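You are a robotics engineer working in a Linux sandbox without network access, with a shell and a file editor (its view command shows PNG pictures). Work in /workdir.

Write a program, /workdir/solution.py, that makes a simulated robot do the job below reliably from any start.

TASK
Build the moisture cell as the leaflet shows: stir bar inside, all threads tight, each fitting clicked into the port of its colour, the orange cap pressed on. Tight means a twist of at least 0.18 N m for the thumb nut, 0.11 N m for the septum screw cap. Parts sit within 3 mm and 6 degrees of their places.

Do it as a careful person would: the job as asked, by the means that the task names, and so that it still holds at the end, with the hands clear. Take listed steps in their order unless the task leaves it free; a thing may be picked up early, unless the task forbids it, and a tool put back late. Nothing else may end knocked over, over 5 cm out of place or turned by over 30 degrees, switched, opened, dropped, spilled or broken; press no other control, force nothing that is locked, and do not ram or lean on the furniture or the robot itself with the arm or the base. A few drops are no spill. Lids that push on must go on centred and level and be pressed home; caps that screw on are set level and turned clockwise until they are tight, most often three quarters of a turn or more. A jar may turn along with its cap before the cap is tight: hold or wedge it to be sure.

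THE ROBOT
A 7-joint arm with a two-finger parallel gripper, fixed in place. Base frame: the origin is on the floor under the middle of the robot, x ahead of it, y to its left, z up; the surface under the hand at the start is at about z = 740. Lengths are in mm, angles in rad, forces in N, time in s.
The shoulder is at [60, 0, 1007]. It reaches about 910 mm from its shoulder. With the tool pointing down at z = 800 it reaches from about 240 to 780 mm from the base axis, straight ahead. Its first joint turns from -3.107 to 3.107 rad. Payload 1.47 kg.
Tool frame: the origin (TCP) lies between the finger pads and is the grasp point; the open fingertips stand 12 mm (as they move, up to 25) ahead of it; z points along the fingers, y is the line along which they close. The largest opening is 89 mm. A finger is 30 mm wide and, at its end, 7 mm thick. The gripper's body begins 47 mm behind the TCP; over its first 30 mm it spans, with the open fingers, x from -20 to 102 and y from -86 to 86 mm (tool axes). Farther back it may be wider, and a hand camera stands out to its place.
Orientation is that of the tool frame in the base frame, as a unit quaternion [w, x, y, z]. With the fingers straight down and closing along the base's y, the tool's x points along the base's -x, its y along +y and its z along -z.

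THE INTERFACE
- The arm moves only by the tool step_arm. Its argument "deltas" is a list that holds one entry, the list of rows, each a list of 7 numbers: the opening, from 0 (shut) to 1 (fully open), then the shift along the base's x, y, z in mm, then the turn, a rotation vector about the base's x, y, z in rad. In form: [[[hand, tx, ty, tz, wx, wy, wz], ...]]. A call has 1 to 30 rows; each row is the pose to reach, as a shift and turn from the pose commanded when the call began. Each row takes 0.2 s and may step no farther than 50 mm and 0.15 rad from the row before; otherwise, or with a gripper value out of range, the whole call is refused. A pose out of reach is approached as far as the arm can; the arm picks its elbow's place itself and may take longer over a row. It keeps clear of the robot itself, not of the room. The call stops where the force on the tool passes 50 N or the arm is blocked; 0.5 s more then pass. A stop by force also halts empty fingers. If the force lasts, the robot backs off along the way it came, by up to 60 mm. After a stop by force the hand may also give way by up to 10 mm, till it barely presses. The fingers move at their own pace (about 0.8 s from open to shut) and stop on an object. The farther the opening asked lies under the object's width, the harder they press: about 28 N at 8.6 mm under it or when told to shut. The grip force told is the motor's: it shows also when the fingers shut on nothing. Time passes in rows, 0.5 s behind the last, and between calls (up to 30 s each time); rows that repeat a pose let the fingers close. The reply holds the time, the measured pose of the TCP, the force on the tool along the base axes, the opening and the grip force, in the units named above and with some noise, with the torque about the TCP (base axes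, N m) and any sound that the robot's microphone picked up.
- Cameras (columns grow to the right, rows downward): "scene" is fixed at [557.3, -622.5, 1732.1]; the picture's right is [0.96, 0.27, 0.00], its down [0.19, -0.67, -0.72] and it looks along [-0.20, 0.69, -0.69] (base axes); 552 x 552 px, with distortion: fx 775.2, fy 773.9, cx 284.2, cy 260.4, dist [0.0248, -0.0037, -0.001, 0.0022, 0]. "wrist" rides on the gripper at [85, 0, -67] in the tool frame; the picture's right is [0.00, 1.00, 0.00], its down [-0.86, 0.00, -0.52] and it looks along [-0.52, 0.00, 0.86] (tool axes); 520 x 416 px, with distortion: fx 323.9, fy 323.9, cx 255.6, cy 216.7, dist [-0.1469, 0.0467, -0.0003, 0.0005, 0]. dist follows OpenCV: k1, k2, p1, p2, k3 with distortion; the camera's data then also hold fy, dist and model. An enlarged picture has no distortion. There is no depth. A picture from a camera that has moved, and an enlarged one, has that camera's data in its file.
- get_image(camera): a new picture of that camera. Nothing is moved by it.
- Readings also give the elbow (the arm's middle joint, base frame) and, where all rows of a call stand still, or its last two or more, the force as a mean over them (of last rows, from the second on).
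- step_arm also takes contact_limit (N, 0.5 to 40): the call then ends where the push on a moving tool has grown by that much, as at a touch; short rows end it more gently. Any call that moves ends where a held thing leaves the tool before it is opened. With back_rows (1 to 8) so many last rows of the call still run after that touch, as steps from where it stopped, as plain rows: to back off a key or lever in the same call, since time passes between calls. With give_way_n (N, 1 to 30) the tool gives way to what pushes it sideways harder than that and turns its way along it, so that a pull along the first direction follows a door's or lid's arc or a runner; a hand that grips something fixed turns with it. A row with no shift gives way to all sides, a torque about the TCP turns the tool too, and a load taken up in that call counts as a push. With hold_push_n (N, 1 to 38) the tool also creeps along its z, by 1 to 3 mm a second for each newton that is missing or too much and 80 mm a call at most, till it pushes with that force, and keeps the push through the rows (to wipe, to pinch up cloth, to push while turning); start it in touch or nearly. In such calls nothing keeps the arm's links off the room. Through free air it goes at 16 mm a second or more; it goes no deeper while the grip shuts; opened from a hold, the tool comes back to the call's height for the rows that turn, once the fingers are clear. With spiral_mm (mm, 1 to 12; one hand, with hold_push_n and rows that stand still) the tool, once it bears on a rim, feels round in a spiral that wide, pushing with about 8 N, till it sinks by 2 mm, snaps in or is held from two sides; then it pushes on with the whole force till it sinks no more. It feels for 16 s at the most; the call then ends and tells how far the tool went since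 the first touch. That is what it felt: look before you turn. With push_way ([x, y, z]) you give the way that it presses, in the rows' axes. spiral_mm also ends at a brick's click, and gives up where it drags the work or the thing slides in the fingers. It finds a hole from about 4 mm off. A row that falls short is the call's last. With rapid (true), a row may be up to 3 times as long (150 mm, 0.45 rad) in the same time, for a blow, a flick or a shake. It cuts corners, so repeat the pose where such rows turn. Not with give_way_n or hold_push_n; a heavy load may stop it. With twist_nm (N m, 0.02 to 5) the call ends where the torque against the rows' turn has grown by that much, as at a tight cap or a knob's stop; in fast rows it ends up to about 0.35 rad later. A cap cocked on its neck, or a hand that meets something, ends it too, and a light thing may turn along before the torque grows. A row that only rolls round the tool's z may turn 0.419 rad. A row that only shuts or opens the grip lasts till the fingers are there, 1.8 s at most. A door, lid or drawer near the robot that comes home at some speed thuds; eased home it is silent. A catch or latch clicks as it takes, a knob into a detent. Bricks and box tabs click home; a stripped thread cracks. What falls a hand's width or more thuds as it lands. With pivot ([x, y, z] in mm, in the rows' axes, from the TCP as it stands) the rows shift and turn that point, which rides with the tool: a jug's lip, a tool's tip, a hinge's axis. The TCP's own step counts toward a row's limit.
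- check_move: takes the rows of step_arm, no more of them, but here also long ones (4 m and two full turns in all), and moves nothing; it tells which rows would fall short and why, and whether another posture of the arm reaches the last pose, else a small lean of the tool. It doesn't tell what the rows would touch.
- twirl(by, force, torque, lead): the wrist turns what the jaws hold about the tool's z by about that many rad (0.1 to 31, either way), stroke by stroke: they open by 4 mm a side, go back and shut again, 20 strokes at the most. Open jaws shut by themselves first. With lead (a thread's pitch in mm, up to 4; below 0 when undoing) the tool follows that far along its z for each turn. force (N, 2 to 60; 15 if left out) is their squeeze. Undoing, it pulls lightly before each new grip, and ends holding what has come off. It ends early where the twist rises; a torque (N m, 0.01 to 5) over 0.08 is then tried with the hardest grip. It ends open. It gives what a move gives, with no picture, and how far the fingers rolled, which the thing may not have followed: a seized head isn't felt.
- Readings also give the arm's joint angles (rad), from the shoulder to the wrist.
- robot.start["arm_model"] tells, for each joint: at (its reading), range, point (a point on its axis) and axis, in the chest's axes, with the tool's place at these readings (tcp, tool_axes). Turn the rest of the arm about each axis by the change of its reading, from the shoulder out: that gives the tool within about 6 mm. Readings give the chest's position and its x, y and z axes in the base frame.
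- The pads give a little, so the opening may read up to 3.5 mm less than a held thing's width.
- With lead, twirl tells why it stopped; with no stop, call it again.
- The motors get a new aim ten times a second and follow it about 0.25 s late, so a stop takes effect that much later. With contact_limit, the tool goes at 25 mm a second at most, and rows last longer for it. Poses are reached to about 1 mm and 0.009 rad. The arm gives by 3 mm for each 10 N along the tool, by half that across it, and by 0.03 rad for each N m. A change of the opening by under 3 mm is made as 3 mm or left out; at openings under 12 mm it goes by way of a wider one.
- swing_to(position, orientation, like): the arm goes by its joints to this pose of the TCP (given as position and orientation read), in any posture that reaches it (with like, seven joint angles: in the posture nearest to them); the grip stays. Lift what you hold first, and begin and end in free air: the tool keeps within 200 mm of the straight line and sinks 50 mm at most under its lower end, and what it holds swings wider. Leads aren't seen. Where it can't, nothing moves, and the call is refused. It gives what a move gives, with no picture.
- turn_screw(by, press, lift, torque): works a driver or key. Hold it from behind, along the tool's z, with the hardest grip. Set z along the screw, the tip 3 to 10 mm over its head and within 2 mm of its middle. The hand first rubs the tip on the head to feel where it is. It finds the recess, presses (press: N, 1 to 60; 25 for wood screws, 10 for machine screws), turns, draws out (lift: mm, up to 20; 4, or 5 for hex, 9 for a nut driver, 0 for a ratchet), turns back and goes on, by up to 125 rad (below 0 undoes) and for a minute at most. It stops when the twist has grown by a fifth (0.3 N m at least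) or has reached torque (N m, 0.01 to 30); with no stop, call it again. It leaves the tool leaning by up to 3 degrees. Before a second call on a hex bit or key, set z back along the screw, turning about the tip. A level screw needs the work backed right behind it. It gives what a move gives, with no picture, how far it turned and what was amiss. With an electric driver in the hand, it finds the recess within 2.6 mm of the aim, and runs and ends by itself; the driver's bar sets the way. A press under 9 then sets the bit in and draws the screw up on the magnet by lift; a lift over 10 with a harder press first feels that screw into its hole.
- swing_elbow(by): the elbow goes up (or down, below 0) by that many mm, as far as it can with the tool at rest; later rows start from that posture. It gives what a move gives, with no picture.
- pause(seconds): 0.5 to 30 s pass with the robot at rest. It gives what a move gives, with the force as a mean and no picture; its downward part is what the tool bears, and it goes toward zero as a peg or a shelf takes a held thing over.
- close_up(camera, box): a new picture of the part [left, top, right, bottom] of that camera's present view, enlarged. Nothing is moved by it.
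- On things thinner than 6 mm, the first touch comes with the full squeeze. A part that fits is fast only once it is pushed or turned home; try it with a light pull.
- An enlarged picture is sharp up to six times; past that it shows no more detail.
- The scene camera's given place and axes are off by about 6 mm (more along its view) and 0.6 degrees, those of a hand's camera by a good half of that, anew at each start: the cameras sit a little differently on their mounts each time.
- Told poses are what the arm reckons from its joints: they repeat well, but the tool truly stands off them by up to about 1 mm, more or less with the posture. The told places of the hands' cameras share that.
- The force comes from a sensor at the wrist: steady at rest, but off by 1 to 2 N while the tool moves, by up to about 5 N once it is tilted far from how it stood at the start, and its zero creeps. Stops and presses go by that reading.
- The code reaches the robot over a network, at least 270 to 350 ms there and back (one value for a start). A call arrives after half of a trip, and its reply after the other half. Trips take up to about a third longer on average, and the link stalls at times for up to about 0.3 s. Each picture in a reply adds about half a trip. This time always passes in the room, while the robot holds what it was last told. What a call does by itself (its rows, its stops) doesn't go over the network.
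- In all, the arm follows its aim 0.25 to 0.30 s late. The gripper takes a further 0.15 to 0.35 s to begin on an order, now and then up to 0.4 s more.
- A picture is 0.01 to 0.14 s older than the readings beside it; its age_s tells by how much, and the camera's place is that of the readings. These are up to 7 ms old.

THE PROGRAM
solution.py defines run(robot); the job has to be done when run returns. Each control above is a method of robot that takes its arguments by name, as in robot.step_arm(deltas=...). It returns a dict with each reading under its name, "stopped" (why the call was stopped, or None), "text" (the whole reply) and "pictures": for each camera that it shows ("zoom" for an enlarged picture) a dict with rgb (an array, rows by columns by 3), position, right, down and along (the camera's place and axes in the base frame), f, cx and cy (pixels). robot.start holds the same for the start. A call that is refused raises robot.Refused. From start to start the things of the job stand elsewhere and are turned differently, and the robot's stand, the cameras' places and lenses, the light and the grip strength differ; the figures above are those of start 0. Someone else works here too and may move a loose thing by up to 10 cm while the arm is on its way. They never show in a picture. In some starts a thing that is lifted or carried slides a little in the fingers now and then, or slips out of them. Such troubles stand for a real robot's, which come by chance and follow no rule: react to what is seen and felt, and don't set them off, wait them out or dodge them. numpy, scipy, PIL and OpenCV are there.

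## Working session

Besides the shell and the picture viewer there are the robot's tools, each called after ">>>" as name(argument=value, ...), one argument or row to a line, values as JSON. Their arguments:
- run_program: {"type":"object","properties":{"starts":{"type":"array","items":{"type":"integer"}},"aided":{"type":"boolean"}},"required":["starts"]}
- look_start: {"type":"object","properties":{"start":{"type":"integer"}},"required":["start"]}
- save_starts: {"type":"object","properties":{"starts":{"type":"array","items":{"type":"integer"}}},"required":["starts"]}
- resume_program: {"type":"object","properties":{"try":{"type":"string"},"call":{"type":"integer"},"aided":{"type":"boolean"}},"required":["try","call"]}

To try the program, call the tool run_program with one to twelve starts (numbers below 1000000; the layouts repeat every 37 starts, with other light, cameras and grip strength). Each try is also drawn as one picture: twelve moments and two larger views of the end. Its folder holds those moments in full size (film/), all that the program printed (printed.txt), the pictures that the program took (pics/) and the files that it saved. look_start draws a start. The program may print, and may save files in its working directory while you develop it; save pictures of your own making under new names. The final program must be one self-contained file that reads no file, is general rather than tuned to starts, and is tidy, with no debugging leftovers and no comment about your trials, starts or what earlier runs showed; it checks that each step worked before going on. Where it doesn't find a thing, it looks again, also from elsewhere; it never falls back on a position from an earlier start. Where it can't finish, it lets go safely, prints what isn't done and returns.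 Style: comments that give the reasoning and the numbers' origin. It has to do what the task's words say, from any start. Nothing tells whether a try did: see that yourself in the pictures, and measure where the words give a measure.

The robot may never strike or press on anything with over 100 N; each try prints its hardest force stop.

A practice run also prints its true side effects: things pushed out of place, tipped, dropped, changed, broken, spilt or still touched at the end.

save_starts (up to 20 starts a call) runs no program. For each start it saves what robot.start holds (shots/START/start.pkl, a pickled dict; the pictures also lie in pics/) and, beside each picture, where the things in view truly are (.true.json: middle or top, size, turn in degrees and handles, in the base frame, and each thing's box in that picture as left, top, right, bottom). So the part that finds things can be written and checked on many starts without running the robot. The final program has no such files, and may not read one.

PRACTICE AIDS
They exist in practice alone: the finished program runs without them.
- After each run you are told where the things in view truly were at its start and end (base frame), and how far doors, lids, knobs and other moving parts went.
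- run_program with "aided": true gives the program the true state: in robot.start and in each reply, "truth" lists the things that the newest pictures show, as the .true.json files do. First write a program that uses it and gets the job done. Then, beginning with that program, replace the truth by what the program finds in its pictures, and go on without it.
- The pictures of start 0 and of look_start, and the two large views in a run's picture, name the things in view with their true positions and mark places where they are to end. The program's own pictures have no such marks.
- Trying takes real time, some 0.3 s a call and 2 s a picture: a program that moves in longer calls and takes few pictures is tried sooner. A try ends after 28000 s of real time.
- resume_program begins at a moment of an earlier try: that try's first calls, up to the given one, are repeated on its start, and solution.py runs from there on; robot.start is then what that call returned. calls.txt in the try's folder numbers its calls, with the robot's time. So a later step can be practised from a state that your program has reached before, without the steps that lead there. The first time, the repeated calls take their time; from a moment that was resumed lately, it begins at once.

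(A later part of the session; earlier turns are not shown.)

```bash
cd /workdir && ls . src dev runs && wc -l src/* dev/*.py && cat src/10_geometry.py src/20_vision.py
```

```text
.:
dev
pics
runs
shots
solution.py
src
start0
v

dev:
P0.pkl
P1.pkl
P2.pkl
P3.pkl
bases.pkl
build.py
c1.py
c2.py
cal.pkl
e1.py
e2.py
e3.py
hook.py
k1.py
lay.py
lay2.py
m1.py
m2.py
m2h.py
m3.py
m4.py
m5.py
m6.py
metro.py
mont.py
rect.py
t1.py
t2.py
t3.py
t4.py
t5.py
t6.py
t7.py
tools.py
x_lib.py

runs:
002_start0
003_start0
004_start0
005_start0
006_start1
006_start2
006_start3
007_start1
008_start1
009_start0
009_start1
009_start10
009_start11
009_start12
009_start13
009_start4
009_start5
009_start6
009_start7
009_start8
009_start9

src:
10_geometry.py
20_vision.py
30_kit.py
40_arm.py
50_bench.py
60_finding.py
  212 src/10_geometry.py
  282 src/20_vision.py
  130 src/30_kit.py
  241 src/40_arm.py
  141 src/50_bench.py
  153 src/60_finding.py
    5 dev/build.py
   27 dev/c1.py
   17 dev/c2.py
   24 dev/e1.py
   22 dev/e2.py
   34 dev/e3.py
   33 dev/hook.py
   12 dev/k1.py
   10 dev/lay.py
   32 dev/lay2.py
   20 dev/m1.py
   32 dev/m2.py
   20 dev/m2h.py
   30 dev/m3.py
   16 dev/m4.py
   19 dev/m5.py
   38 dev/m6.py
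   36 dev/metro.py
   14 dev/mont.py
   22 dev/rect.py
   10 dev/t1.py
    6 dev/t2.py
   39 dev/t3.py
    8 dev/t4.py
   15 dev/t5.py
   23 dev/t6.py
   14 dev/t7.py
   34 dev/tools.py
   61 dev/x_lib.py
 1832 total
import contextlib
import functools
import itertools
import math

import cv2
import numpy as np
from scipy import ndimage
from scipy.spatial.transform import Rotation

EX, EY, UP = np.eye(3)


# ---------------------------------------------------------------- geometry

def unit(v):
    v = np.asarray(v, float)
    return v / np.maximum(np.linalg.norm(v, axis=-1, keepdims=True), 1e-12)


def norm(v):
    return float(np.linalg.norm(v))


def wrap(angle):
    return (angle + math.pi) % (2 * math.pi) - math.pi


def turn(rotvec):
    return cv2.Rodrigues(np.asarray(rotvec, float))[0]


def rotvec_of(R):
    return Rotation.from_matrix(R).as_rotvec()


def heading(angle):
    return np.array([math.cos(angle), math.sin(angle), 0.0])


def bearing(v):
    return math.atan2(v[1], v[0])


def angle_between(a, b):
    return math.atan2(norm(np.cross(a, b)), float(np.dot(a, b)))


def shortest_turn(a, b):
    """The smallest rotation that takes direction a to direction b."""
    return turn(unit(np.cross(a, b)) * angle_between(a, b))


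class Pose:
    """A rigid placement: R holds the frame's axes as columns, p is its origin."""

    def __init__(self, p=(0, 0, 0), R=None):
        self.p = np.array(p, float)
        self.R = np.eye(3) if R is None else np.array(R, float)

    def __call__(self, points):
        return np.asarray(points, float) @ self.R.T + self.p

    def __mul__(self, other):
        return Pose(self(other.p), self.R @ other.R)

    def local(self, points):
        return (np.asarray(points, float) - self.p) @ self.R

    def inverse(self):
        return Pose(-self.p @ self.R, self.R.T)

    def shifted(self, shift):
        return Pose(self.p + shift, self.R)

    def turned(self, R, about):
        return Pose(about + R @ (self.p - about), R @ self.R)

    @property
    def axis(self):
        return self.R[:, 2]

    @property
    def yaw(self):
        return bearing(self.R[:, 0])


def upright(p, yaw=0.0):
    return Pose(p, turn(UP * yaw))


class Lathe:
    """A solid of revolution about its z: outer and inner outlines as (height, radius), rising.

    A clear one hides nothing; on a smooth one the bends of the outline don't show as rims."""

    def __init__(self, outer, inner=None, at=(0, 0, 0), clear=False, smooth=False):
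        self.outer = np.array(outer, float)
        self.inner = None if inner is None else np.array(inner, float)
        self.at = np.array(at, float)
        self.clear, self.smooth = clear, smooth
        self.low, self.high = self.outer[0, 0], self.outer[-1, 0]
        self.radius = self.outer[:, 1].max()

    def edges(self, eye, spacing):
        """Points and tangents of the rims and of the flanks that the eye sees edge-on."""
        eye = eye - self.at
        points, tangents = [], []
        for h, r in [*(self.outer[[0, -1]] if self.smooth else self.outer), *(() if self.inner is None else self.inner)]:
            n = int(np.clip(2 * math.pi * r / spacing, 12, 120))
            a = (np.arange(n) + 0.5) * 2 * math.pi / n
            points.append(np.column_stack([r * np.cos(a), r * np.sin(a), np.full(n, h)]))
            tangents.append(np.column_stack([-np.sin(a), np.cos(a), np.zeros(n)]))
        for (h0, r0), (h1, r1) in zip(self.outer, self.outer[1:]):
            if h1 - h0 < 2.5 and not self.smooth:
                continue
            cosine = (r0 + (r1 - r0) / (h1 - h0) * (eye[2] - h0)) / max(math.hypot(*eye[:2]), 1e-6)
            if abs(cosine) < 1:
                n = int(np.clip((h1 - h0) / spacing, 2, 40))
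                for side in (-1, 1):
                    out = heading(bearing(eye) + side * math.acos(cosine))
                    a, b = out * r0 + UP * h0, out * r1 + UP * h1
                    points.append(a + np.outer((np.arange(n) + 0.5) / n, b - a))
                    tangents.append(np.tile(unit(b - a), (n, 1)))
        return np.vstack(points) + self.at, np.vstack(tangents)

    def holds(self, points, margin):
        q = points - self.at
        h, r = q[..., 2], np.hypot(q[..., 0], q[..., 1])
        inside = (h > self.low + margin) & (h < self.high - margin)
        inside &= r < np.interp(h, *self.outer.T) - margin
        if self.inner is not None:
            inside &= r > np.interp(h, *self.inner.T, left=-1, right=-1) + margin
        return inside

    def distance(self, points):
        """Distance to the stack of cylinders that enclose the outer outline."""
        q = points - self.at
        h, r = q[..., 2], np.hypot(q[..., 0], q[..., 1])
        best = np.full(h.shape, np.inf)
        for (h0, r0), (h1, r1) in zip(self.outer, self.outer[1:]):
            if h1 > h0:
                a, b = r - max(r0, r1), np.maximum(h0 - h, h - h1)
                best = np.minimum(best, np.hypot(np.maximum(a, 0), np.maximum(b, 0))
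                                  + np.minimum(np.maximum(a, b), 0))
        return best

    def corners(self):
        r = self.radius
        return np.array(list(itertools.product((-r, r), (-r, r), (self.low, self.high)))) + self.at


class Block:
    """A box, given by its spans along x, y and z."""
    clear = False

    def __init__(self, x, y, z):
        self.spans = np.array([sorted(x), sorted(y), sorted(z)], float)
        self.middle = self.spans.mean(1)
        self.half = (self.spans[:, 1] - self.spans[:, 0]) / 2

    def edges(self, eye, spacing):
        points, tangents = [], []
        for k in range(3):
            i, j = (k + 1) % 3, (k + 2) % 3
            n = int(min(2 * self.half[k] / spacing, 40))
            for a, b in itertools.product(self.spans[i], self.spans[j]):
                line = np.zeros((n, 3))
                line[:, k] = self.spans[k, 0] + (np.arange(n) + 0.5) / max(n, 1) * 2 * self.half[k]
                line[:, i], line[:, j] = a, b
                points.append(line)
                tangents.append(np.tile(np.eye(3)[k], (n, 1)))
        return np.vstack(points), np.vstack(tangents)

    def holds(self, points, margin):
        return (np.abs(points - self.middle) < self.half - margin).all(-1)

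    def distance(self, points):
        d = np.abs(points - self.middle) - self.half
        return np.linalg.norm(np.maximum(d, 0), axis=-1) + np.minimum(d.max(-1), 0)

    def corners(self):
        return np.array(list(itertools.product(*self.spans)))


def hidden(points, eye, solids):
    """Which of the points an opaque solid hides from the eye (all in the solids' frame)."""
    rays = unit(eye - points)
    covered = np.zeros(len(points), bool)
    for solid in solids:
        if solid.clear:
            continue
        # Walk each ray only over the stretch where it crosses the solid's bounding box.
        corners = solid.corners()
        with np.errstate(divide='ignore', invalid='ignore'):
            a, b = (corners[0] - points) / rays, (corners[-1] - points) / rays
        enter = np.maximum(np.nanmax(np.minimum(a, b), axis=1), 0.3)
        leave = np.minimum(np.nanmin(np.maximum(a, b), axis=1), np.linalg.norm(eye - points, axis=1))
        k = np.flatnonzero((leave > enter) & ~covered)
        if len(k):
            share = np.linspace(0, 1, 40) ** 1.5
            steps = enter[k, None] + (leave - enter)[k, None] * share
            covered[k] = solid.holds(points[k, None] + steps[..., None] * rays[k, None], 0.05).any(1)
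    return covered


def outline(solids, pose, eye, spacing):
    """The edge points and tangents of a thing, in its own frame, that it doesn't hide itself."""
    own_eye = pose.local(eye)
    points, tangents = (np.vstack(column) for column in zip(*(solid.edges(own_eye, spacing) for solid in solids)))
    keep = ~hidden(points, own_eye, solids)
    return points[keep], tangents[keep]


# ---------------------------------------------------------------- pictures and model fitting

# Hue (degrees), saturation and brightness of the kit's colours, with the bench taken as neutral and 1.
ANY = (-999, 999)
SHADES = {'red': ((-12, 12), (0.4, 1), (0.4, 9)), 'brick': ((0, 18), (0.4, 1), (0.4, 9)),
          'orange': ((13, 34), (0.5, 1), (0.5, 9)), 'tan': ((22, 44), (0.18, 0.72), (0.45, 9)),
          'yellow': ((42, 62), (0.55, 1), (0.5, 9)), 'green': ((110, 155), (0.35, 1), (0.25, 9)),
          'blue': ((205, 245), (0.4, 1), (0.25, 9)), 'black': (ANY, (0, 0.4), (0, 0.78)),
          'grey': (ANY, (0, 0.16), (0.45, 1.7)), 'light': (ANY, (0, 0.16), (0.9, 9)),
          'pale': (ANY, (0, 0.16), (1.15, 9)), 'white': (ANY, (0, 0.16), (1.3, 9))}


class View:
    """One picture with its camera; `mount` corrects the told place of that camera."""

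    def __init__(self, picture, mount=None):
        self.rgb = np.asarray(picture['rgb'], np.float32)
        self.size = np.array(self.rgb.shape[1::-1])
        self.focal = np.array([picture['f'], picture.get('fy', picture['f'])])
        self.centre = np.array([picture['cx'], picture['cy']])
        self.lens = np.array(picture.get('dist', np.zeros(5)), float)
        axes = np.column_stack([picture['right'], picture['down'], picture['along']])
        self.told = Pose(picture['position'], Rotation.from_matrix(axes).as_matrix())
        self.camera = self.told if mount is None else self.told * mount
        self.tool = None
        self.fingers = []  # the robot's own fingers and
        self.screens = []  # whatever else may stand in the way, each as (solids, pose)
        self.bench_colour = np.median(self.rgb.reshape(-1, 3), axis=0)
        self.maps = {}

    @property
    def eye(self):
        return self.camera.p

    def project(self, points, camera=None):
        q = (camera or self.camera).local(points)
        depth = np.maximum(q[..., 2], 1e-3)
        x, y = np.clip(q[..., 0] / depth, -1.6, 1.6), np.clip(q[..., 1] / depth, -1.6, 1.6)
        k1, k2, p1, p2, k3 = self.lens
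        r2 = x * x + y * y
        radial = 1 + r2 * (k1 + r2 * (k2 + r2 * k3))
        bent = np.stack([x * radial + 2 * p1 * x * y + p2 * (r2 + 2 * x * x),
                         y * radial + p1 * (r2 + 2 * y * y) + 2 * p2 * x * y], -1)
        return bent * self.focal + self.centre

    def at_height(self, pixel, z):
        """Where the ray through a pixel meets the level z."""
        K = np.array([[self.focal[0], 0, self.centre[0]], [0, self.focal[1], self.centre[1]], [0, 0, 1]])
        x, y = cv2.undistortPoints(np.array([[pixel]], float), K, self.lens)[0, 0]
        ray = self.camera.R @ [x, y, 1]
        return self.eye + ray * (z - self.eye[2]) / ray[2]

    def scale(self, point):
        """Pixels per mm at a point."""
        return self.focal[0] / max(self.camera.local(point)[2], 1.0)

    def shows(self, pixels, border=2):
        return ((pixels >= border) & (pixels < self.size - 1 - border)).all(-1)

    def sees(self, points, border=2):
        """Which points are in the picture with nothing in their way."""
        seen = self.shows(self.project(points), border)
        for solids, pose in self.fingers + self.screens:
            if seen.any():
                seen[seen] = ~hidden(pose.local(points[seen]), pose.local(self.eye), solids)
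        return seen

    def covered(self, things, margin=0.0):
        """A mask of the pixels that things, as (solids, pose), take up with a margin in mm."""
        mask = np.zeros(self.rgb.shape[:2], np.uint8)
        for solids, pose in things:
            for solid in solids:
                points = pose(solid.edges(pose.local(self.eye), 8)[0])
                points = points[self.camera.local(points)[:, 2] > 15]
                if len(points) > 2:
                    rim = cv2.convexHull(np.round(self.project(points)).astype(np.int32))
                    cv2.fillConvexPoly(mask, rim, 1)
                    cv2.polylines(mask, [rim], True, 1, 1 + min(60, round(2 * margin * self.scale(points.mean(0)))))
        return mask > 0

    def balance(self, things):
        """Finds the bench's colour over the picture: a smooth surface through the pixels between things."""
        free = ~self.covered(self.fingers + things, 4)[::6, ::6]
        if free.mean() < 0.05:
            return
        v, u = np.mgrid[-1:1:self.size[1] * 1j, -1:1:self.size[0] * 1j]
        terms = np.stack([np.ones_like(u), u, v, u * u, u * v, v * v], -1)
        known, seen = terms[::6, ::6][free], np.log(cv2.blur(self.rgb, (5, 5))[::6, ::6][free] + 1)
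        miss = seen - np.median(seen, axis=0)
        for tolerance in (0.2, 0.12, 0.08):
            weighted = known.T / (1 + (miss ** 2).mean(1) / tolerance ** 2) ** 2
            surface = np.linalg.solve(weighted @ known + np.diag([0, 1, 1, 3, 3, 3]), weighted @ seen)
            miss = seen - known @ surface
        self.bench_colour = np.exp(terms @ surface)
        self.maps.clear()

    def shrunk(self, image, shrink):
        return cv2.resize(image, None, fx=1 / shrink, fy=1 / shrink, interpolation=cv2.INTER_AREA)

    def hsv(self, shrink):
        if ('hsv', shrink) not in self.maps:
            ratio = self.shrunk((self.rgb / self.bench_colour).astype(np.float32), shrink)
            hsv = cv2.cvtColor(cv2.GaussianBlur(ratio, (0, 0), 0.6), cv2.COLOR_RGB2HSV)
            hsv[..., 0] -= 360 * (hsv[..., 0] > 300)
            self.maps['hsv', shrink] = hsv
        return self.maps['hsv', shrink]

    def shade(self, colour, shrink=1):
        """How well (0 to 1) each pixel has a colour."""
        if (colour, shrink) not in self.maps:
            (low, high), hsv = np.transpose(SHADES[colour]), self.hsv(shrink)
            outside = np.maximum(low - hsv, hsv - high) / [6, 0.12, 0.2]
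            self.maps[colour, shrink] = np.clip(1 - outside, 0, 1).prod(-1).astype(np.float32)
        return self.maps[colour, shrink]

    def slopes(self, shrink):
        """For eight directions, how clearly (0 to 1) an edge with that normal passes each pixel."""
        if shrink not in self.maps:
            smooth = cv2.GaussianBlur(toned(self.shrunk(self.rgb, shrink)), (0, 0), 0.9)
            gx, gy = (cv2.Sobel(smooth, cv2.CV_32F, dx, 1 - dx) / 3 for dx in (1, 0))
            raw = [np.sqrt(((gx * math.cos(a) + gy * math.sin(a)) ** 2).mean(-1))
                   for a in np.arange(8) * math.pi / 8]
            # Taking off the crosswise slope discounts print, grain and edges that run another way.
            clean = [np.maximum(raw[k] - raw[(k + 4) % 8] - 1, 0) for k in range(8)]
            self.maps[shrink] = np.array([m / (m + 9) for m in clean], np.float32)
        return self.maps[shrink]

    def sample(self, pixels):
        return cv2.remap(self.rgb, pixels.astype(np.float32), None, cv2.INTER_LINEAR, borderMode=cv2.BORDER_REPLICATE)

    def normals(self, points, tangents):
        """Pixels of edge points and the unit normals of the edges there."""
        pixels = self.project(points)
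        along = unit(self.project(points + 0.1 * tangents) - pixels)
        return pixels, np.column_stack([-along[:, 1], along[:, 0]])


def toned(rgb):
    """Square-root tone scale: edges between two dark faces count nearly as much as bright ones."""
    return np.sqrt(np.maximum(rgb, 0) + 12) * 22


def find_edges(view, pixels, normals, reach):
    """The strongest near colour step along each normal: its offset in pixels and its height."""
    steps = np.arange(-math.ceil(reach) - 4, math.ceil(reach) + 4.1, 0.5)
    along = normals[:, ::-1] * [1, -1]
    line = pixels[:, None] + steps[None, :, None] * normals[:, None]
    profile = toned(sum(view.sample(line + k * along[:, None]) for k in (-2, -1, 0, 1, 2)) / 5)
    slope = ndimage.gaussian_filter1d(profile, 2.0, axis=1, order=1, mode='nearest')
    strength = np.sqrt((slope ** 2).mean(-1)) * 6
    mid, before, after = strength[:, 1:-1], strength[:, :-2], strength[:, 2:]
    offsets = steps[1:-1]
    peak = (mid >= before) & (mid > after) & (np.abs(offsets) <= reach)
    best = np.argmax(peak * np.sqrt(mid) * np.exp(-(offsets / reach) ** 2), axis=1)
    k = np.arange(len(best))
    a, b, c = before[k, best], mid[k, best], after[k, best]
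    fine = np.clip(0.25 * (a - c) / np.minimum(a - 2 * b + c, -1e-6), -0.25, 0.25)
    return offsets[best] + fine, b * peak[k, best]


def match_edges(view, solids, pose, reach_mm):
    """Pairs the visible model edges with the picture's: own points, found pixels, normals, weights."""
    scale = view.scale(pose.p)
    points, tangents = outline(solids, pose, view.eye, max(0.9, 4 / scale))
    pixels, normals = view.normals(pose(points), tangents @ pose.R.T)
    keep = view.sees(pose(points), 4)
    points, pixels, normals = points[keep], pixels[keep], normals[keep]
    if not len(points):
        return points, pixels, normals, np.zeros(0)
    offsets, strength = find_edges(view, pixels, normals, max(reach_mm * scale, 1.8))
    # Grain gives steps of about 3 on this tone scale; true edges give 10 and more.
    return points, pixels + offsets[:, None] * normals, normals, np.clip((strength - 4) / 14, 0, 1)


def solve(misfit, x, weights, softness, stiffness):
    """Gauss-Newton with Cauchy weights; `stiffness` ties each unknown weakly to zero."""
    for _ in range(4):
        r = misfit(x)
        J = np.column_stack([(misfit(x + 1e-4 * e) - r) / 1e-4 for e in np.eye(len(x))])
        w = weights / (1 + (r / softness) ** 2)
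        A = J.T @ (J * w[:, None]) + np.diag(stiffness)
        x = x - np.linalg.solve(A, J.T @ (w * r) + stiffness * x)
    return x


def nudged(pose, freedom, x, about):
    """The pose after moving by x along the freedoms: rows of (shift in mm, turn in rad about `about`)."""
    move = x @ freedom
    return pose.turned(turn(move[3:]), about).shifted(move[:3])


def freedoms(shifts=(), turns=()):
    """Turns are scaled to 1/30 rad a unit, so that a unit moves a part's edge by about 1 mm."""
    return np.array([[*s, 0, 0, 0] for s in shifts] + [[0, 0, 0, *np.divide(t, 30)] for t in turns], float)


def middle_of(solids):
    corners = np.vstack([solid.corners() for solid in solids])
    return (corners.min(0) + corners.max(0)) / 2


def fit(views, solids, pose, freedom, reaches=(1.5, 0.8, 0.4, 0.3), stiffness=0.002):
    """Moves a model along its freedoms till its edges lie on those of the pictures.

    Gives the pose and the share of the model's edges that the pictures bear out."""
    start, about = pose, pose(middle_of(solids))
    x = np.zeros(len(freedom))
    stiffness = np.broadcast_to(stiffness, x.shape)
    for reach in reaches:
        pairs = [match_edges(view, solids, pose, reach) for view in views]
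        weights = np.concatenate([pair[3] for pair in pairs])
        if weights.sum() < 6:
            return start, 0.0
        scales = [view.scale(about) for view in views]

        def misfit(y):
            moved = nudged(start, freedom, y, about)
            return np.concatenate([((view.project(moved(points)) - found) * normals).sum(1) / scale
                                   for view, scale, (points, found, normals, _) in zip(views, scales, pairs)])

        pixel = np.concatenate([np.full(len(pair[3]), 1 / scale) for pair, scale in zip(pairs, scales)])
        x = solve(misfit, x, weights, np.maximum(reach / 3, 0.5 * pixel), stiffness)
        pose = nudged(start, freedom, x, about)
    close = np.abs(misfit(x)) < np.maximum(0.25, 0.9 * pixel)
    return pose, float((close * np.minimum(weights * 3, 1)).mean())


def sweep(view, solids, skin, pose, radius, grain):
    """Slides a model over a picture, up to `radius` mm either way in steps of about `grain`.

    Gives the best shift in pixels, its score (0 to 1) and the share of the model that is in sight. The
    score is the clearness of the edges under the outline, lessened where the skin's colours are wrong."""
    scale = view.scale(pose(middle_of(solids)))
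    shrink = max(1, int(scale * grain + 0.3))
    n = math.ceil(radius * scale / shrink)

    def mean_of(maps, pixels):
        total = np.zeros((2 * n + 1, 2 * n + 1), np.float32)
        for image, (u, v) in zip(maps, np.round((pixels + 0.5) / shrink - 0.5).astype(int).tolist()):
            left, top = max(u - n, 0), max(v - n, 0)
            patch = image[top:v + n + 1, left:u + n + 1]
            top, left = top - v + n, left - u + n
            total[top:top + patch.shape[0], left:left + patch.shape[1]] += patch
        return total / len(pixels)

    points, tangents = outline(solids, pose, view.eye, max(1.5, 2.5 * shrink / scale))
    seen = view.sees(pose(points))
    if seen.sum() < 8:
        return np.zeros(2), 0.0, 0.0
    share = seen.mean()
    pixels, normals = view.normals(pose(points[seen]), tangents[seen] @ pose.R.T)
    ways = np.round(np.arctan2(normals[:, 1], normals[:, 0]) * 8 / math.pi).astype(int) % 8
    score = mean_of([view.slopes(shrink)[way] for way in ways], pixels)
    if skin:
        colours, spots = skin
        seen = view.sees(pose(spots)) & ~hidden(spots, pose.local(view.eye), solids)
        if not seen.any():
            return np.zeros(2), 0.0, 0.0
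        score *= mean_of([view.shade(colour, shrink) for colour in colours[seen]], view.project(pose(spots[seen]))) ** 2
    v, u = np.unravel_index(np.argmax(score), score.shape)
    return np.array([u - n, v - n], float) * shrink, float(score[v, u]), share


def search(view, solids, skin, poses, radius, grain=0.5):
    """The best of some poses after sliding each on its level, and its score."""
    best, best_score = poses[0], 0.0
    for pose in poses:
        shift, score, share = sweep(view, solids, skin, pose, radius, grain)
        score *= min(1, share / 0.6)  # a thing that is mostly out of sight proves little
        if score > best_score:
            middle = pose(middle_of(solids))
            best = pose.shifted(view.at_height(view.project(middle) + shift, middle[2]) - middle)
            best_score = score
    return best, best_score


def evidence(views, solids, skin, pose, slack=1.5):
    """How well all views that have a thing in sight bear its pose out (0 to 1)."""
    scores, shares = np.transpose([sweep(view, solids, skin, pose, slack, slack / 2)[1:] for view in views])
    return float(scores @ shares ** 2 / max(shares @ shares, 0.4))
```

```bash
cd /workdir && cat src/30_kit.py src/40_arm.py
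```

```text
# ---------------------------------------------------------------- the kit
# Sizes are in mm, measured on the parts in calibrated close-ups. A part's z is its axis and
# its origin the middle of the end that is lowest in the finished cell.

class Kind:
    """A sort of thing.

    bands: its coloured faces, the most telling colour first.
    grip: width, lowest and highest point of the stretch that the pads may take.
    rests: the ways in which it is looked for on the bench.
    period: the turn about its axis after which it looks the same; 0 if it is round."""

    def __init__(self, name, solids, bands=(), grip=None, rests=('upright',), period=0.0):
        self.name, self.solids, self.grip, self.rests, self.period = name, solids, grip, rests, period
        self.skin = [np.concatenate(column) for column in zip(*bands)]
        corners = np.vstack([solid.corners() for solid in solids])
        self.hull = Block(*zip(corners.min(0), corners.max(0)))
        self.middle = self.hull.middle
        self.height = corners[:, 2].max()
        self.radius = np.abs(corners[:, :2]).max()


class Thing:
    """One object in the room; its pose is None while its place is unknown."""

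    def __init__(self, kind, pose=None):
        self.kind, self.pose = kind, pose
        self.fitted = False

    @property
    def middle(self):
        return self.pose(self.kind.middle)


def band(colour, first, last, at=(0, 0, 0)):
    """Spots of one colour on a round face that runs between two (height, radius)."""
    rings = np.linspace(first, last, 2 + int(math.dist(first, last) / 9))
    spots = np.array([heading(a) * r + UP * h + at for h, r in rings for a in np.arange(10) * math.pi / 5])
    return np.full(len(spots), colour), spots


def mark(h, r, x=0.0, y=0.0):
    """A circle that shows in pictures but hides nothing: the rim of a hole."""
    return Lathe([(h, r)], at=(x, y, 0), clear=True)


def stand(name, half_length, height, hole, hole_places):
    solids = [Block((-half_length, half_length), (-28, 28), (0, 3)),
              Block((-half_length, half_length), (-20, 20), (3, height))]
    bands = [band('pale', (height, 12), (height, 15), EX * x) for x in (18 - half_length, half_length - 18)]
    return Kind(name, solids + [mark(height, hole, x) for x in hole_places], bands, period=math.pi)


PLUG = [(0, 3.3), (2, 5), (9, 5), (11, 5), (16, 5)]
PLUG_LENGTH = 16.0


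def fitting(name, colour, tail=0.0, tail_radius=0.0, nub=False):
    """A ribbed head (16 across, 34 long) over a plug with a black ring, and a tail under that."""
    shape = PLUG + [(16, 8.05), (49, 8.05), (50, 7.1)] + ([(50, 4), (56, 4)] if nub else [])
    shape = ([(0, tail_radius), (tail, tail_radius)] if tail else []) + [(h + tail, r) for h, r in shape]
    bands = [band(colour, (tail + 19, 8.05), (tail + 47, 8.05)),
             band('light', (tail + 56, 2), (tail + 56, 1)) if nub else band(colour, (tail + 50, 5), (tail + 50, 2))]
    rests = ('racked', 'lying') if tail else ('lying', 'upright', 'inverted')
    return Kind(name, [Lathe(shape)], bands, (16.1, tail + 16, tail + 49), rests)


STUDS = [np.array([x, 20.0, 0.0]) for x in (-64, 64)]
BASE_TOP, STUD_SHOULDER, STUD_TOP = 35.0, 110.0, 129.2
BASE_MARKS = [Lathe([(BASE_TOP, 33.9), (45.5, 33.9)], [(BASE_TOP, 28.9), (43.5, 28.9), (45.5, 30.9)])] + [
    Lathe([(BASE_TOP, 5.95), (STUD_SHOULDER, 5.95), (STUD_SHOULDER, 2.95), (STUD_TOP - 1, 2.95), (STUD_TOP, 2)],
          at=stud) for stud in STUDS]
BASE = Kind('base', [Block((-85, 85), (-60, 60), (0, BASE_TOP - 0.5)), Block((-101, 101), (-10, 10), (0, 3))]
            + BASE_MARKS, [band('blue', (45, 31), (45, 32))], period=2 * math.pi)

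# The five ports stand on a circle of 28 mm, counter-clockwise from the side of the stud holes.
LID_TOP, PORT_TOP, NECK_TOP = 10.0, 18.0, 28.0
PORTS = {colour: heading(math.radians(90 + 72 * k)) * 28
         for k, colour in enumerate(('orange', 'black', 'green', 'yellow', 'blue'))}
LID = Kind('lid', [Block((-78, 78), (-50, 50), (0, LID_TOP)),
                   Lathe([(LID_TOP, 8), (NECK_TOP - 1, 8), (NECK_TOP, 7)], [(NECK_TOP - 1.2, 4.25), (NECK_TOP, 5.6)])]
           + [Lathe([(LID_TOP, 8.35), (PORT_TOP, 8.35)], [(PORT_TOP - 1.5, 5.05), (PORT_TOP, 6.65)], port)
              for port in PORTS.values()]
           + [mark(LID_TOP, 3.5, *stud[:2]) for stud in STUDS],
           [band(colour, (PORT_TOP, 7), (PORT_TOP, 7.2), PORTS[colour])
            for colour in ('green', 'yellow', 'blue', 'orange', 'black')],
           (16, PORT_TOP, NECK_TOP), period=2 * math.pi)

ANY_WAY = ('upright', 'inverted', 'lying')
GLASS = Kind('glass cell', [Lathe([(0, 27), (16, 27), (34, 42), (44.7, 42), (72, 42)], [(72, 38.5)], clear=True)],
             grip=(84, 34, 72))
BAR = Kind('stir bar', [Lathe([(0.1, 1), (1.2, 2.9), (4, 4), (21, 4), (23.8, 2.9), (24.9, 1)], smooth=True)],
           [band('white', (3.5, 4), (21.5, 4))], (8, 3, 22), ('lying',))
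RING = Kind('seal ring', [Lathe([(0, 46.5), (12, 46.5)], [(0, 43), (9, 43), (9, 38), (12, 38)])],
            [band('brick', (12, 41), (12, 44))], (10, 0, 12))
NUT = Kind('thumb nut', [Lathe([(0, 7.75), (5, 7.75), (5, 13.05), (16, 13.05)], [(0, 3.3), (16, 3.3)])],
           [band('black', (7, 13.05), (14, 13.05)), band('black', (16, 10.5), (16, 6)),
            band('black', (5, 9), (5, 11))], (26.2, 5, 16), ANY_WAY)
SEPTUM = Kind('septum', [Lathe([(0, 3.5), (0.7, 4.2), (8, 4.2), (8, 7.5), (16, 7.5), (17, 6.5)])],
              [band('red', (10, 7.5), (15, 7.5)), band('red', (17, 5), (17, 2)), band('red', (2, 4.2), (7, 4.2))],
              (15, 8, 16), ANY_WAY)
SCREW_CAP = Kind('septum screw cap', [Lathe([(0, 12), (20.5, 12)], [(0, 8.5), (18, 8.5), (18, 4), (20.5, 4)])],
                 [band('light', (20.5, 9.5), (20.5, 6.5)), band('grey', (3, 12), (18, 12)),
                  band('black', (20.5, 2), (20.5, 1))], (24.2, 0, 20.5), ANY_WAY)
TUBE = Kind('drying tube', [Lathe(PLUG + [(16, 10.5), (32, 10.5), (66, 10.35)])],
            [band('orange', (19, 10.5), (29, 10.5)), band('light', (36, 10.35), (62, 10.35))],
            (20.8, 16, 66), ('lying', 'upright', 'inverted'))
SIEVE = Kind('sieve cartridge', [Lathe([(0.8, 8), (5.8, 8), (51.8, 8), (56.8, 8)])],
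             [band('tan', (9, 8), (49, 8)), band('tan', (56.8, 5.5), (56.8, 2))], (16, 1, 57), ('upright', 'lying'))
CAP = Kind('orange cap', [Lathe([(0, 13.5), (25, 13.5)])],
           [band('orange', (3, 13.5), (22, 13.5)), band('orange', (25, 11), (25, 3))], (27, 0, 25), ANY_WAY)
STOPPER = fitting('port stopper', 'yellow')
ELECTRODE = fitting('electrode', 'black', 36, 3, nub=True)
DRAIN = fitting('drain tube', 'green', 36, 2)
DOSER = fitting('dosing tip', 'blue', 36, 2)

# In the order in which they are looked for: what is found can't be mistaken for a later, plainer part.
PARTS = [LID, RING, DRAIN, DOSER, ELECTRODE, STOPPER, TUBE, CAP, SIEVE, SEPTUM, GLASS, NUT, NUT, SCREW_CAP, BAR]

RACK_TOP = 64.0
STANDS = [stand('rack', 81, RACK_TOP, 8, ()), stand('stopper stand', 66, 28, 5.65, (-30, 30)),
          stand('septum stand', 56, 14, 4.8, (-25, 25)), stand('sieve stand', 28.5, 26, 8.75, (0,))]

# The leaflet is a board 420 wide whose top leans 145 back at a height of 265; its origin is the
# middle of its foot. As an obstacle it is a flight of steps that encloses the board and its prop.
LEAFLET_LEAN = Pose((0, 0, 0), turn(-EX * math.atan2(145, 265)))
LEAFLET_FACE = [Block((-210.5, 210.5), (0, 1), (0, 302))]
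LEAFLET = Kind('leaflet', [Block((-212, 212), (h * 145 / 265 - 2, 192), (0, h + 19)) for h in range(0, 265, 19)])


# ---------------------------------------------------------------- the arm

FULL_OPEN = 89.0


class Trouble(Exception):
    """A step went wrong in a way that a fresh attempt may mend."""


def tips_ahead(width):
    """How far the fingertips stand ahead of the TCP: they swing on 55 mm links, from 12 to 25."""
    return math.sqrt(55 ** 2 - (width / 2 - 8.9) ** 2) - 30


def tool_down(p, yaw, pitch=0.0):
    """Fingers down, the camera's side towards `yaw`; a pitch swings the fingers towards that side."""
    return Pose(p, np.column_stack([heading(yaw), heading(yaw - math.pi / 2), -UP]) @ turn(EY * pitch))


def finger_solids(width):
    tip = tips_ahead(width)
    return [block for side in (-1, 1) for block in (
        Block((-16.5, 16.5), (side * width / 2, side * (width / 2 + 9)), (tip - 45, tip)),
        Block((-16.5, 16.5), (side * (width / 2 + 6), side * (width / 2 + 16)), (tip - 62, tip - 14)),
        Block((-14, 14), (side * (width / 2 + 6), side * (width / 2 + 40)), (tip - 72, tip - 48)))]


def lattice(x, y, z, spacing):
    """Points on the faces of a box."""
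    axes = [np.linspace(a, b, max(2, math.ceil(abs(b - a) / spacing) + 1)) for a, b in (x, y, z)]
    points = np.array(list(itertools.product(*axes)))
    return points[((points == points[0]) | (points == points[-1])).any(1)]


# Body, camera, camera bracket and the box on the far side, in tool axes.
HAND_BODY = np.vstack([lattice((-21, 21), (-50, 50), (-85, -47), 13), lattice((-34, 34), (-50, 50), (-155, -95), 20),
                       lattice((68, 108), (-15, 15), (-100, -54), 13), lattice((35, 68), (-7, 7), (-140, -100), 14),
                       lattice((-64, -30), (-21, 21), (-137, -82), 14)])


@functools.cache
def hand_points(width):
    """Points on the hand at an opening (whole mm), each with the room that it needs round it."""
    tip, points, room = tips_ahead(width), [], []
    for rise in (0, 3, 7, 12, 18, 25, 33, 42, 52, 61):
        # A finger is 7 mm thick at its end and thickens towards its joint; its corners are rounded.
        half = 12.5 if rise == 0 else 15.5
        ring = lattice((-half, half), (width / 2, width / 2 + 7 + 0.42 * rise), (0, 0), 4.5)[::2]
        ring = ring[(np.abs(ring[:, 0]) == half) | (ring[:, 1] == ring[0, 1]) | (ring[:, 1] == ring[-1, 1])
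                    | (rise == 0)]
        points.append(ring + UP * (tip - rise))
        room.append(np.full(len(ring), 0.5 + 0.05 * rise))
    joint, elbow = np.array([0, width / 2 + 33, tip - 61]), np.array([0, 58 + 0.33 * width, -52 - 0.3 * width])
    link = np.array([joint + (elbow - joint) * t + EX * x for t in np.linspace(0, 1, 4) for x in (-8, 8)])
    finger = np.vstack(points + [link])
    room = np.concatenate(room + [np.full(len(link), 7.0)])
    return (np.vstack([finger, finger * [1, -1, 1], HAND_BODY]),
            np.concatenate([room, room, np.full(len(HAND_BODY), 7.0)]))


class Linkage:
    """The arm's joints as robot.start describes them; all methods take many postures at once."""

    def __init__(self, start):
        model, chest = start['arm_model'], np.array(start['chest position'])
        self.at = np.array(model['at'])
        self.low, self.high = np.array(model['range']).T
        self.points, self.axes = np.array(model['point']) + chest, unit(model['axis'])
        self.tool = Pose(model['tcp'] + chest, Rotation.from_matrix(np.transpose(model['tool_axes'])).as_matrix())
        self.shoulder = self.points[1]
        # Past these bends the hand would come near the forearm.
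        self.low[5], self.high[5] = max(self.low[5], -1.5), min(self.high[5], 2.3)
        self.shunned = []  # postures to which the robot has refused to swing

    def forward(self, q):
        """Tool axes and places, and the joints' points and axes."""
        R, p = np.tile(np.eye(3), (len(q), 1, 1)), np.zeros((len(q), 3))
        points, axes = [], []
        for k, (point, axis) in enumerate(zip(self.points, self.axes)):
            points.append(R @ point + p)
            axes.append(R @ axis)
            K, a = np.cross(np.eye(3), axis), (q[:, k] - self.at[k])[:, None, None]
            R = R @ (np.eye(3) + np.sin(a) * K + (1 - np.cos(a)) * (K @ K))
            p = points[-1] - R @ point
        return R @ self.tool.R, R @ self.tool.p + p, np.stack(points, 1), np.stack(axes, 1)

    def inverse(self, poses, seed=None):
        """Elbow-up postures for tool poses, and how awkward each is (infinite if out of reach)."""
        want_R, want_p = np.array([pose.R for pose in poses]), np.array([pose.p for pose in poses])
        if seed is None:
            wrist = want_p - 240 * want_R[:, :, 2] - self.shoulder
            q = np.tile([0, 0, 0, 1.7, 0, 1.3, 0.0], (len(poses), 1))
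            q[:, 0] = np.arctan2(wrist[:, 1], wrist[:, 0])
            # Roll the hand as it would be rolled after standing the wanted pose upright.
            level = [shortest_turn(pose.axis, -UP) @ pose.R[:, 0] for pose in poses]
            q[:, 6] = wrap(q[:, 0] - [bearing(x) for x in level])
            q[:, 5] -= 1.2 * (want_R[:, :2, 2] * unit(wrist[:, :2])).sum(1)
        else:
            q = np.tile(np.array(seed, float), (len(poses), 1))
        for k in range(45):
            q = np.clip(q, self.low + 0.06, self.high - 0.06)
            R, p, points, axes = self.forward(q)
            # Lengths count in units of 300 mm, to weigh about as much as angles.
            miss = np.hstack([(want_p - p) / 300, Rotation.from_matrix(want_R @ R.transpose(0, 2, 1)).as_rotvec()])
            J = np.concatenate([np.cross(axes, p[:, None] - points) / 300, axes], 2).transpose(0, 2, 1)
            wish = (np.maximum(self.low + 0.35 - q, 0) - np.maximum(q - self.high + 0.35, 0)) * 0.8
            if seed is None:
                wish[:, 2] -= 0.25 * q[:, 2]
            wish *= k < 35
            grown = J @ J.transpose(0, 2, 1) + np.eye(6) * (0.02 if k < 12 else 0.001)
            step = wish + (J.transpose(0, 2, 1) @ np.linalg.solve(grown, miss[..., None] - J @ wish[..., None]))[..., 0]
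            q = q + step * np.minimum(1, 0.4 / np.maximum(np.abs(step).max(1, keepdims=True), 1e-9))
        room = np.minimum(q - self.low, self.high - q).min(1)
        weakest = np.linalg.svd(J, compute_uv=False)[:, -1]
        # Awkward are joints near their ends, a stretched arm, and an elbow far back where no camera sees it.
        awkward = (8 * np.maximum(0.4 - room, 0) + 25 * np.maximum(0.22 - weakest, 0) + 0.3 * q[:, 2] ** 2
                   + 0.2 * q[:, 4] ** 2 + 6 * np.maximum(-0.55 - q[:, 1], 0))
        for posture in self.shunned:
            awkward += 6 * (np.abs(q - posture)[:, :6].max(1) < 0.25)
        return q, np.where((np.abs(miss).max(1) < 1e-3) & (room > 0.05) & (q[:, 3] > 0.6), awkward, np.inf)

    def pose(self, q):
        R, p, _, _ = self.forward(np.array([q]))
        return Pose(p[0], R[0])

    def limbs(self, q):
        """Balls that enclose the wrist, the forearm and the elbow: centres and radii."""
        R, p, points, _ = (a[0] for a in self.forward(np.array([q])))
        wrist = [p - R[:, 2] * back for back in (170, 210, 250)]
        forearm = np.linspace(points[5], points[3], 8)
        return np.vstack([wrist, forearm]), np.array([52] * 3 + [62, 62] + [75] * 6)


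class Arm:
    """The robot's controls in terms of poses."""

    def __init__(self, robot):
        self.robot, self.reading = robot, robot.start
        self.linkage = Linkage(robot.start)
        self.opening = min(FULL_OPEN, self.reading['width'] + 0.5)
        self.lens = View(robot.start['pictures']['wrist'])
        self.camera_in_tool = self.linkage.tool.inverse() * self.lens.told
        self.mount = Pose()
        self.heard = ''

    def call(self, control, **arguments):
        try:
            reply = getattr(self.robot, control)(**arguments)
        except self.robot.Refused as refusal:
            raise Trouble(f'{control} was refused: {refusal}') from refusal
        if 'position' in reply:
            self.reading = reply
        self.heard += ' '.join(line for line in reply['text'].splitlines() if line.startswith('sound'))
        return reply

    @property
    def pose(self):
        w, x, y, z = self.reading['orientation']
        return Pose(self.reading['position'], Rotation.from_quat([x, y, z, w]).as_matrix())

    @property
    def posture(self):
        return np.array(self.reading['joint angles'])

    @property
    def width(self):
        return self.reading['width']

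    @property
    def force(self):
        return np.array(self.reading.get('mean force', self.reading['wrist_force']))

    def rows(self, steps, **options):
        """Runs rows of (shift, turn) from the commanded pose; gives why it stopped, or None."""
        hand = self.opening / FULL_OPEN
        return self.call('step_arm', deltas=[[[hand, *map(float, step)] for step in steps]], **options)['stopped']

    def shift(self, shift, rotvec=(0, 0, 0), stride=30.0, **options):
        """A straight move by so much, `stride` mm a row."""
        move = np.concatenate([shift, rotvec])
        count = max(1, math.ceil(norm(shift) / stride), math.ceil(norm(rotvec) / 0.12))
        for first in range(0, count, 30):
            stopped = self.rows([move * (k + 1) / count for k in range(min(30, count - first))], **options)
            if stopped:
                return stopped
        return None

    def move(self, pose, stride=30.0, **options):
        now = self.pose
        return self.shift(pose.p - now.p, rotvec_of(pose.R @ now.R.T), stride, **options)

    def settle(self, pose, point=(0, 0, 0), within=0.4):
        """Nudges the tool till a point that rides with it stands over its place.

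        The joints stick by up to a millimetre, but the reading shows where they stopped."""
        for attempt in range(6):
            miss = pose(point) - self.pose(point)
            if norm(miss[:2]) < within + 0.05 * attempt and abs(miss[2]) < 0.8:
                break
            self.shift(miss * 0.8)

    def grip(self, opening):
        self.opening = float(np.clip(opening, 0, FULL_OPEN))
        self.rows(np.zeros((2, 6)))

    def swing(self, q):
        pose = self.linkage.pose(q)
        x, y, z, w = Rotation.from_matrix(pose.R).as_quat().tolist()
        try:
            return self.call('swing_to', position=pose.p.tolist(), orientation=[w, x, y, z], like=q.tolist())['stopped']
        except Trouble:
            self.linkage.shunned.append(q)
            raise

    def camera_at(self, tool):
        return tool * self.camera_in_tool * self.mount

    def viewpoint(self, point, distance, yaw, pitch=0.0):
        """The tool pose that has a point on the camera's axis, at a distance."""
        camera = self.camera_at(tool_down((0, 0, 0), yaw, pitch))
        return tool_down(point - camera.axis * distance - camera.p, yaw, pitch)

    def look(self, points=None, border=0.0):
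        """A picture of the hand camera, enlarged to frame some points with a border (mm) if given."""
        if points is None:
            picture = self.call('get_image', camera='wrist')['pictures']['wrist']
        else:
            camera, size = self.camera_at(self.pose), self.lens.size
            pixels = self.lens.project(np.atleast_2d(points), camera)
            pad = border * self.lens.focal[0] / max(camera.local(np.atleast_2d(points))[:, 2].mean(), 50)
            # Beyond six times an enlargement shows no more detail.
            half = size / 2 * np.clip(((np.ptp(pixels, axis=0) + 2 * pad) / size).max(), 1 / 6, 1)
            centre = np.clip((pixels.min(0) + pixels.max(0)) / 2, half, size - half)
            box = np.round([*(centre - half), *(centre + half)]).astype(int).tolist()
            picture = self.call('close_up', camera='wrist', box=box)['pictures']['zoom']
        view = View(picture, self.mount)
        view.tool = view.told * self.camera_in_tool.inverse()
        view.fingers = [(finger_solids(self.width), view.tool)]
        return view
```

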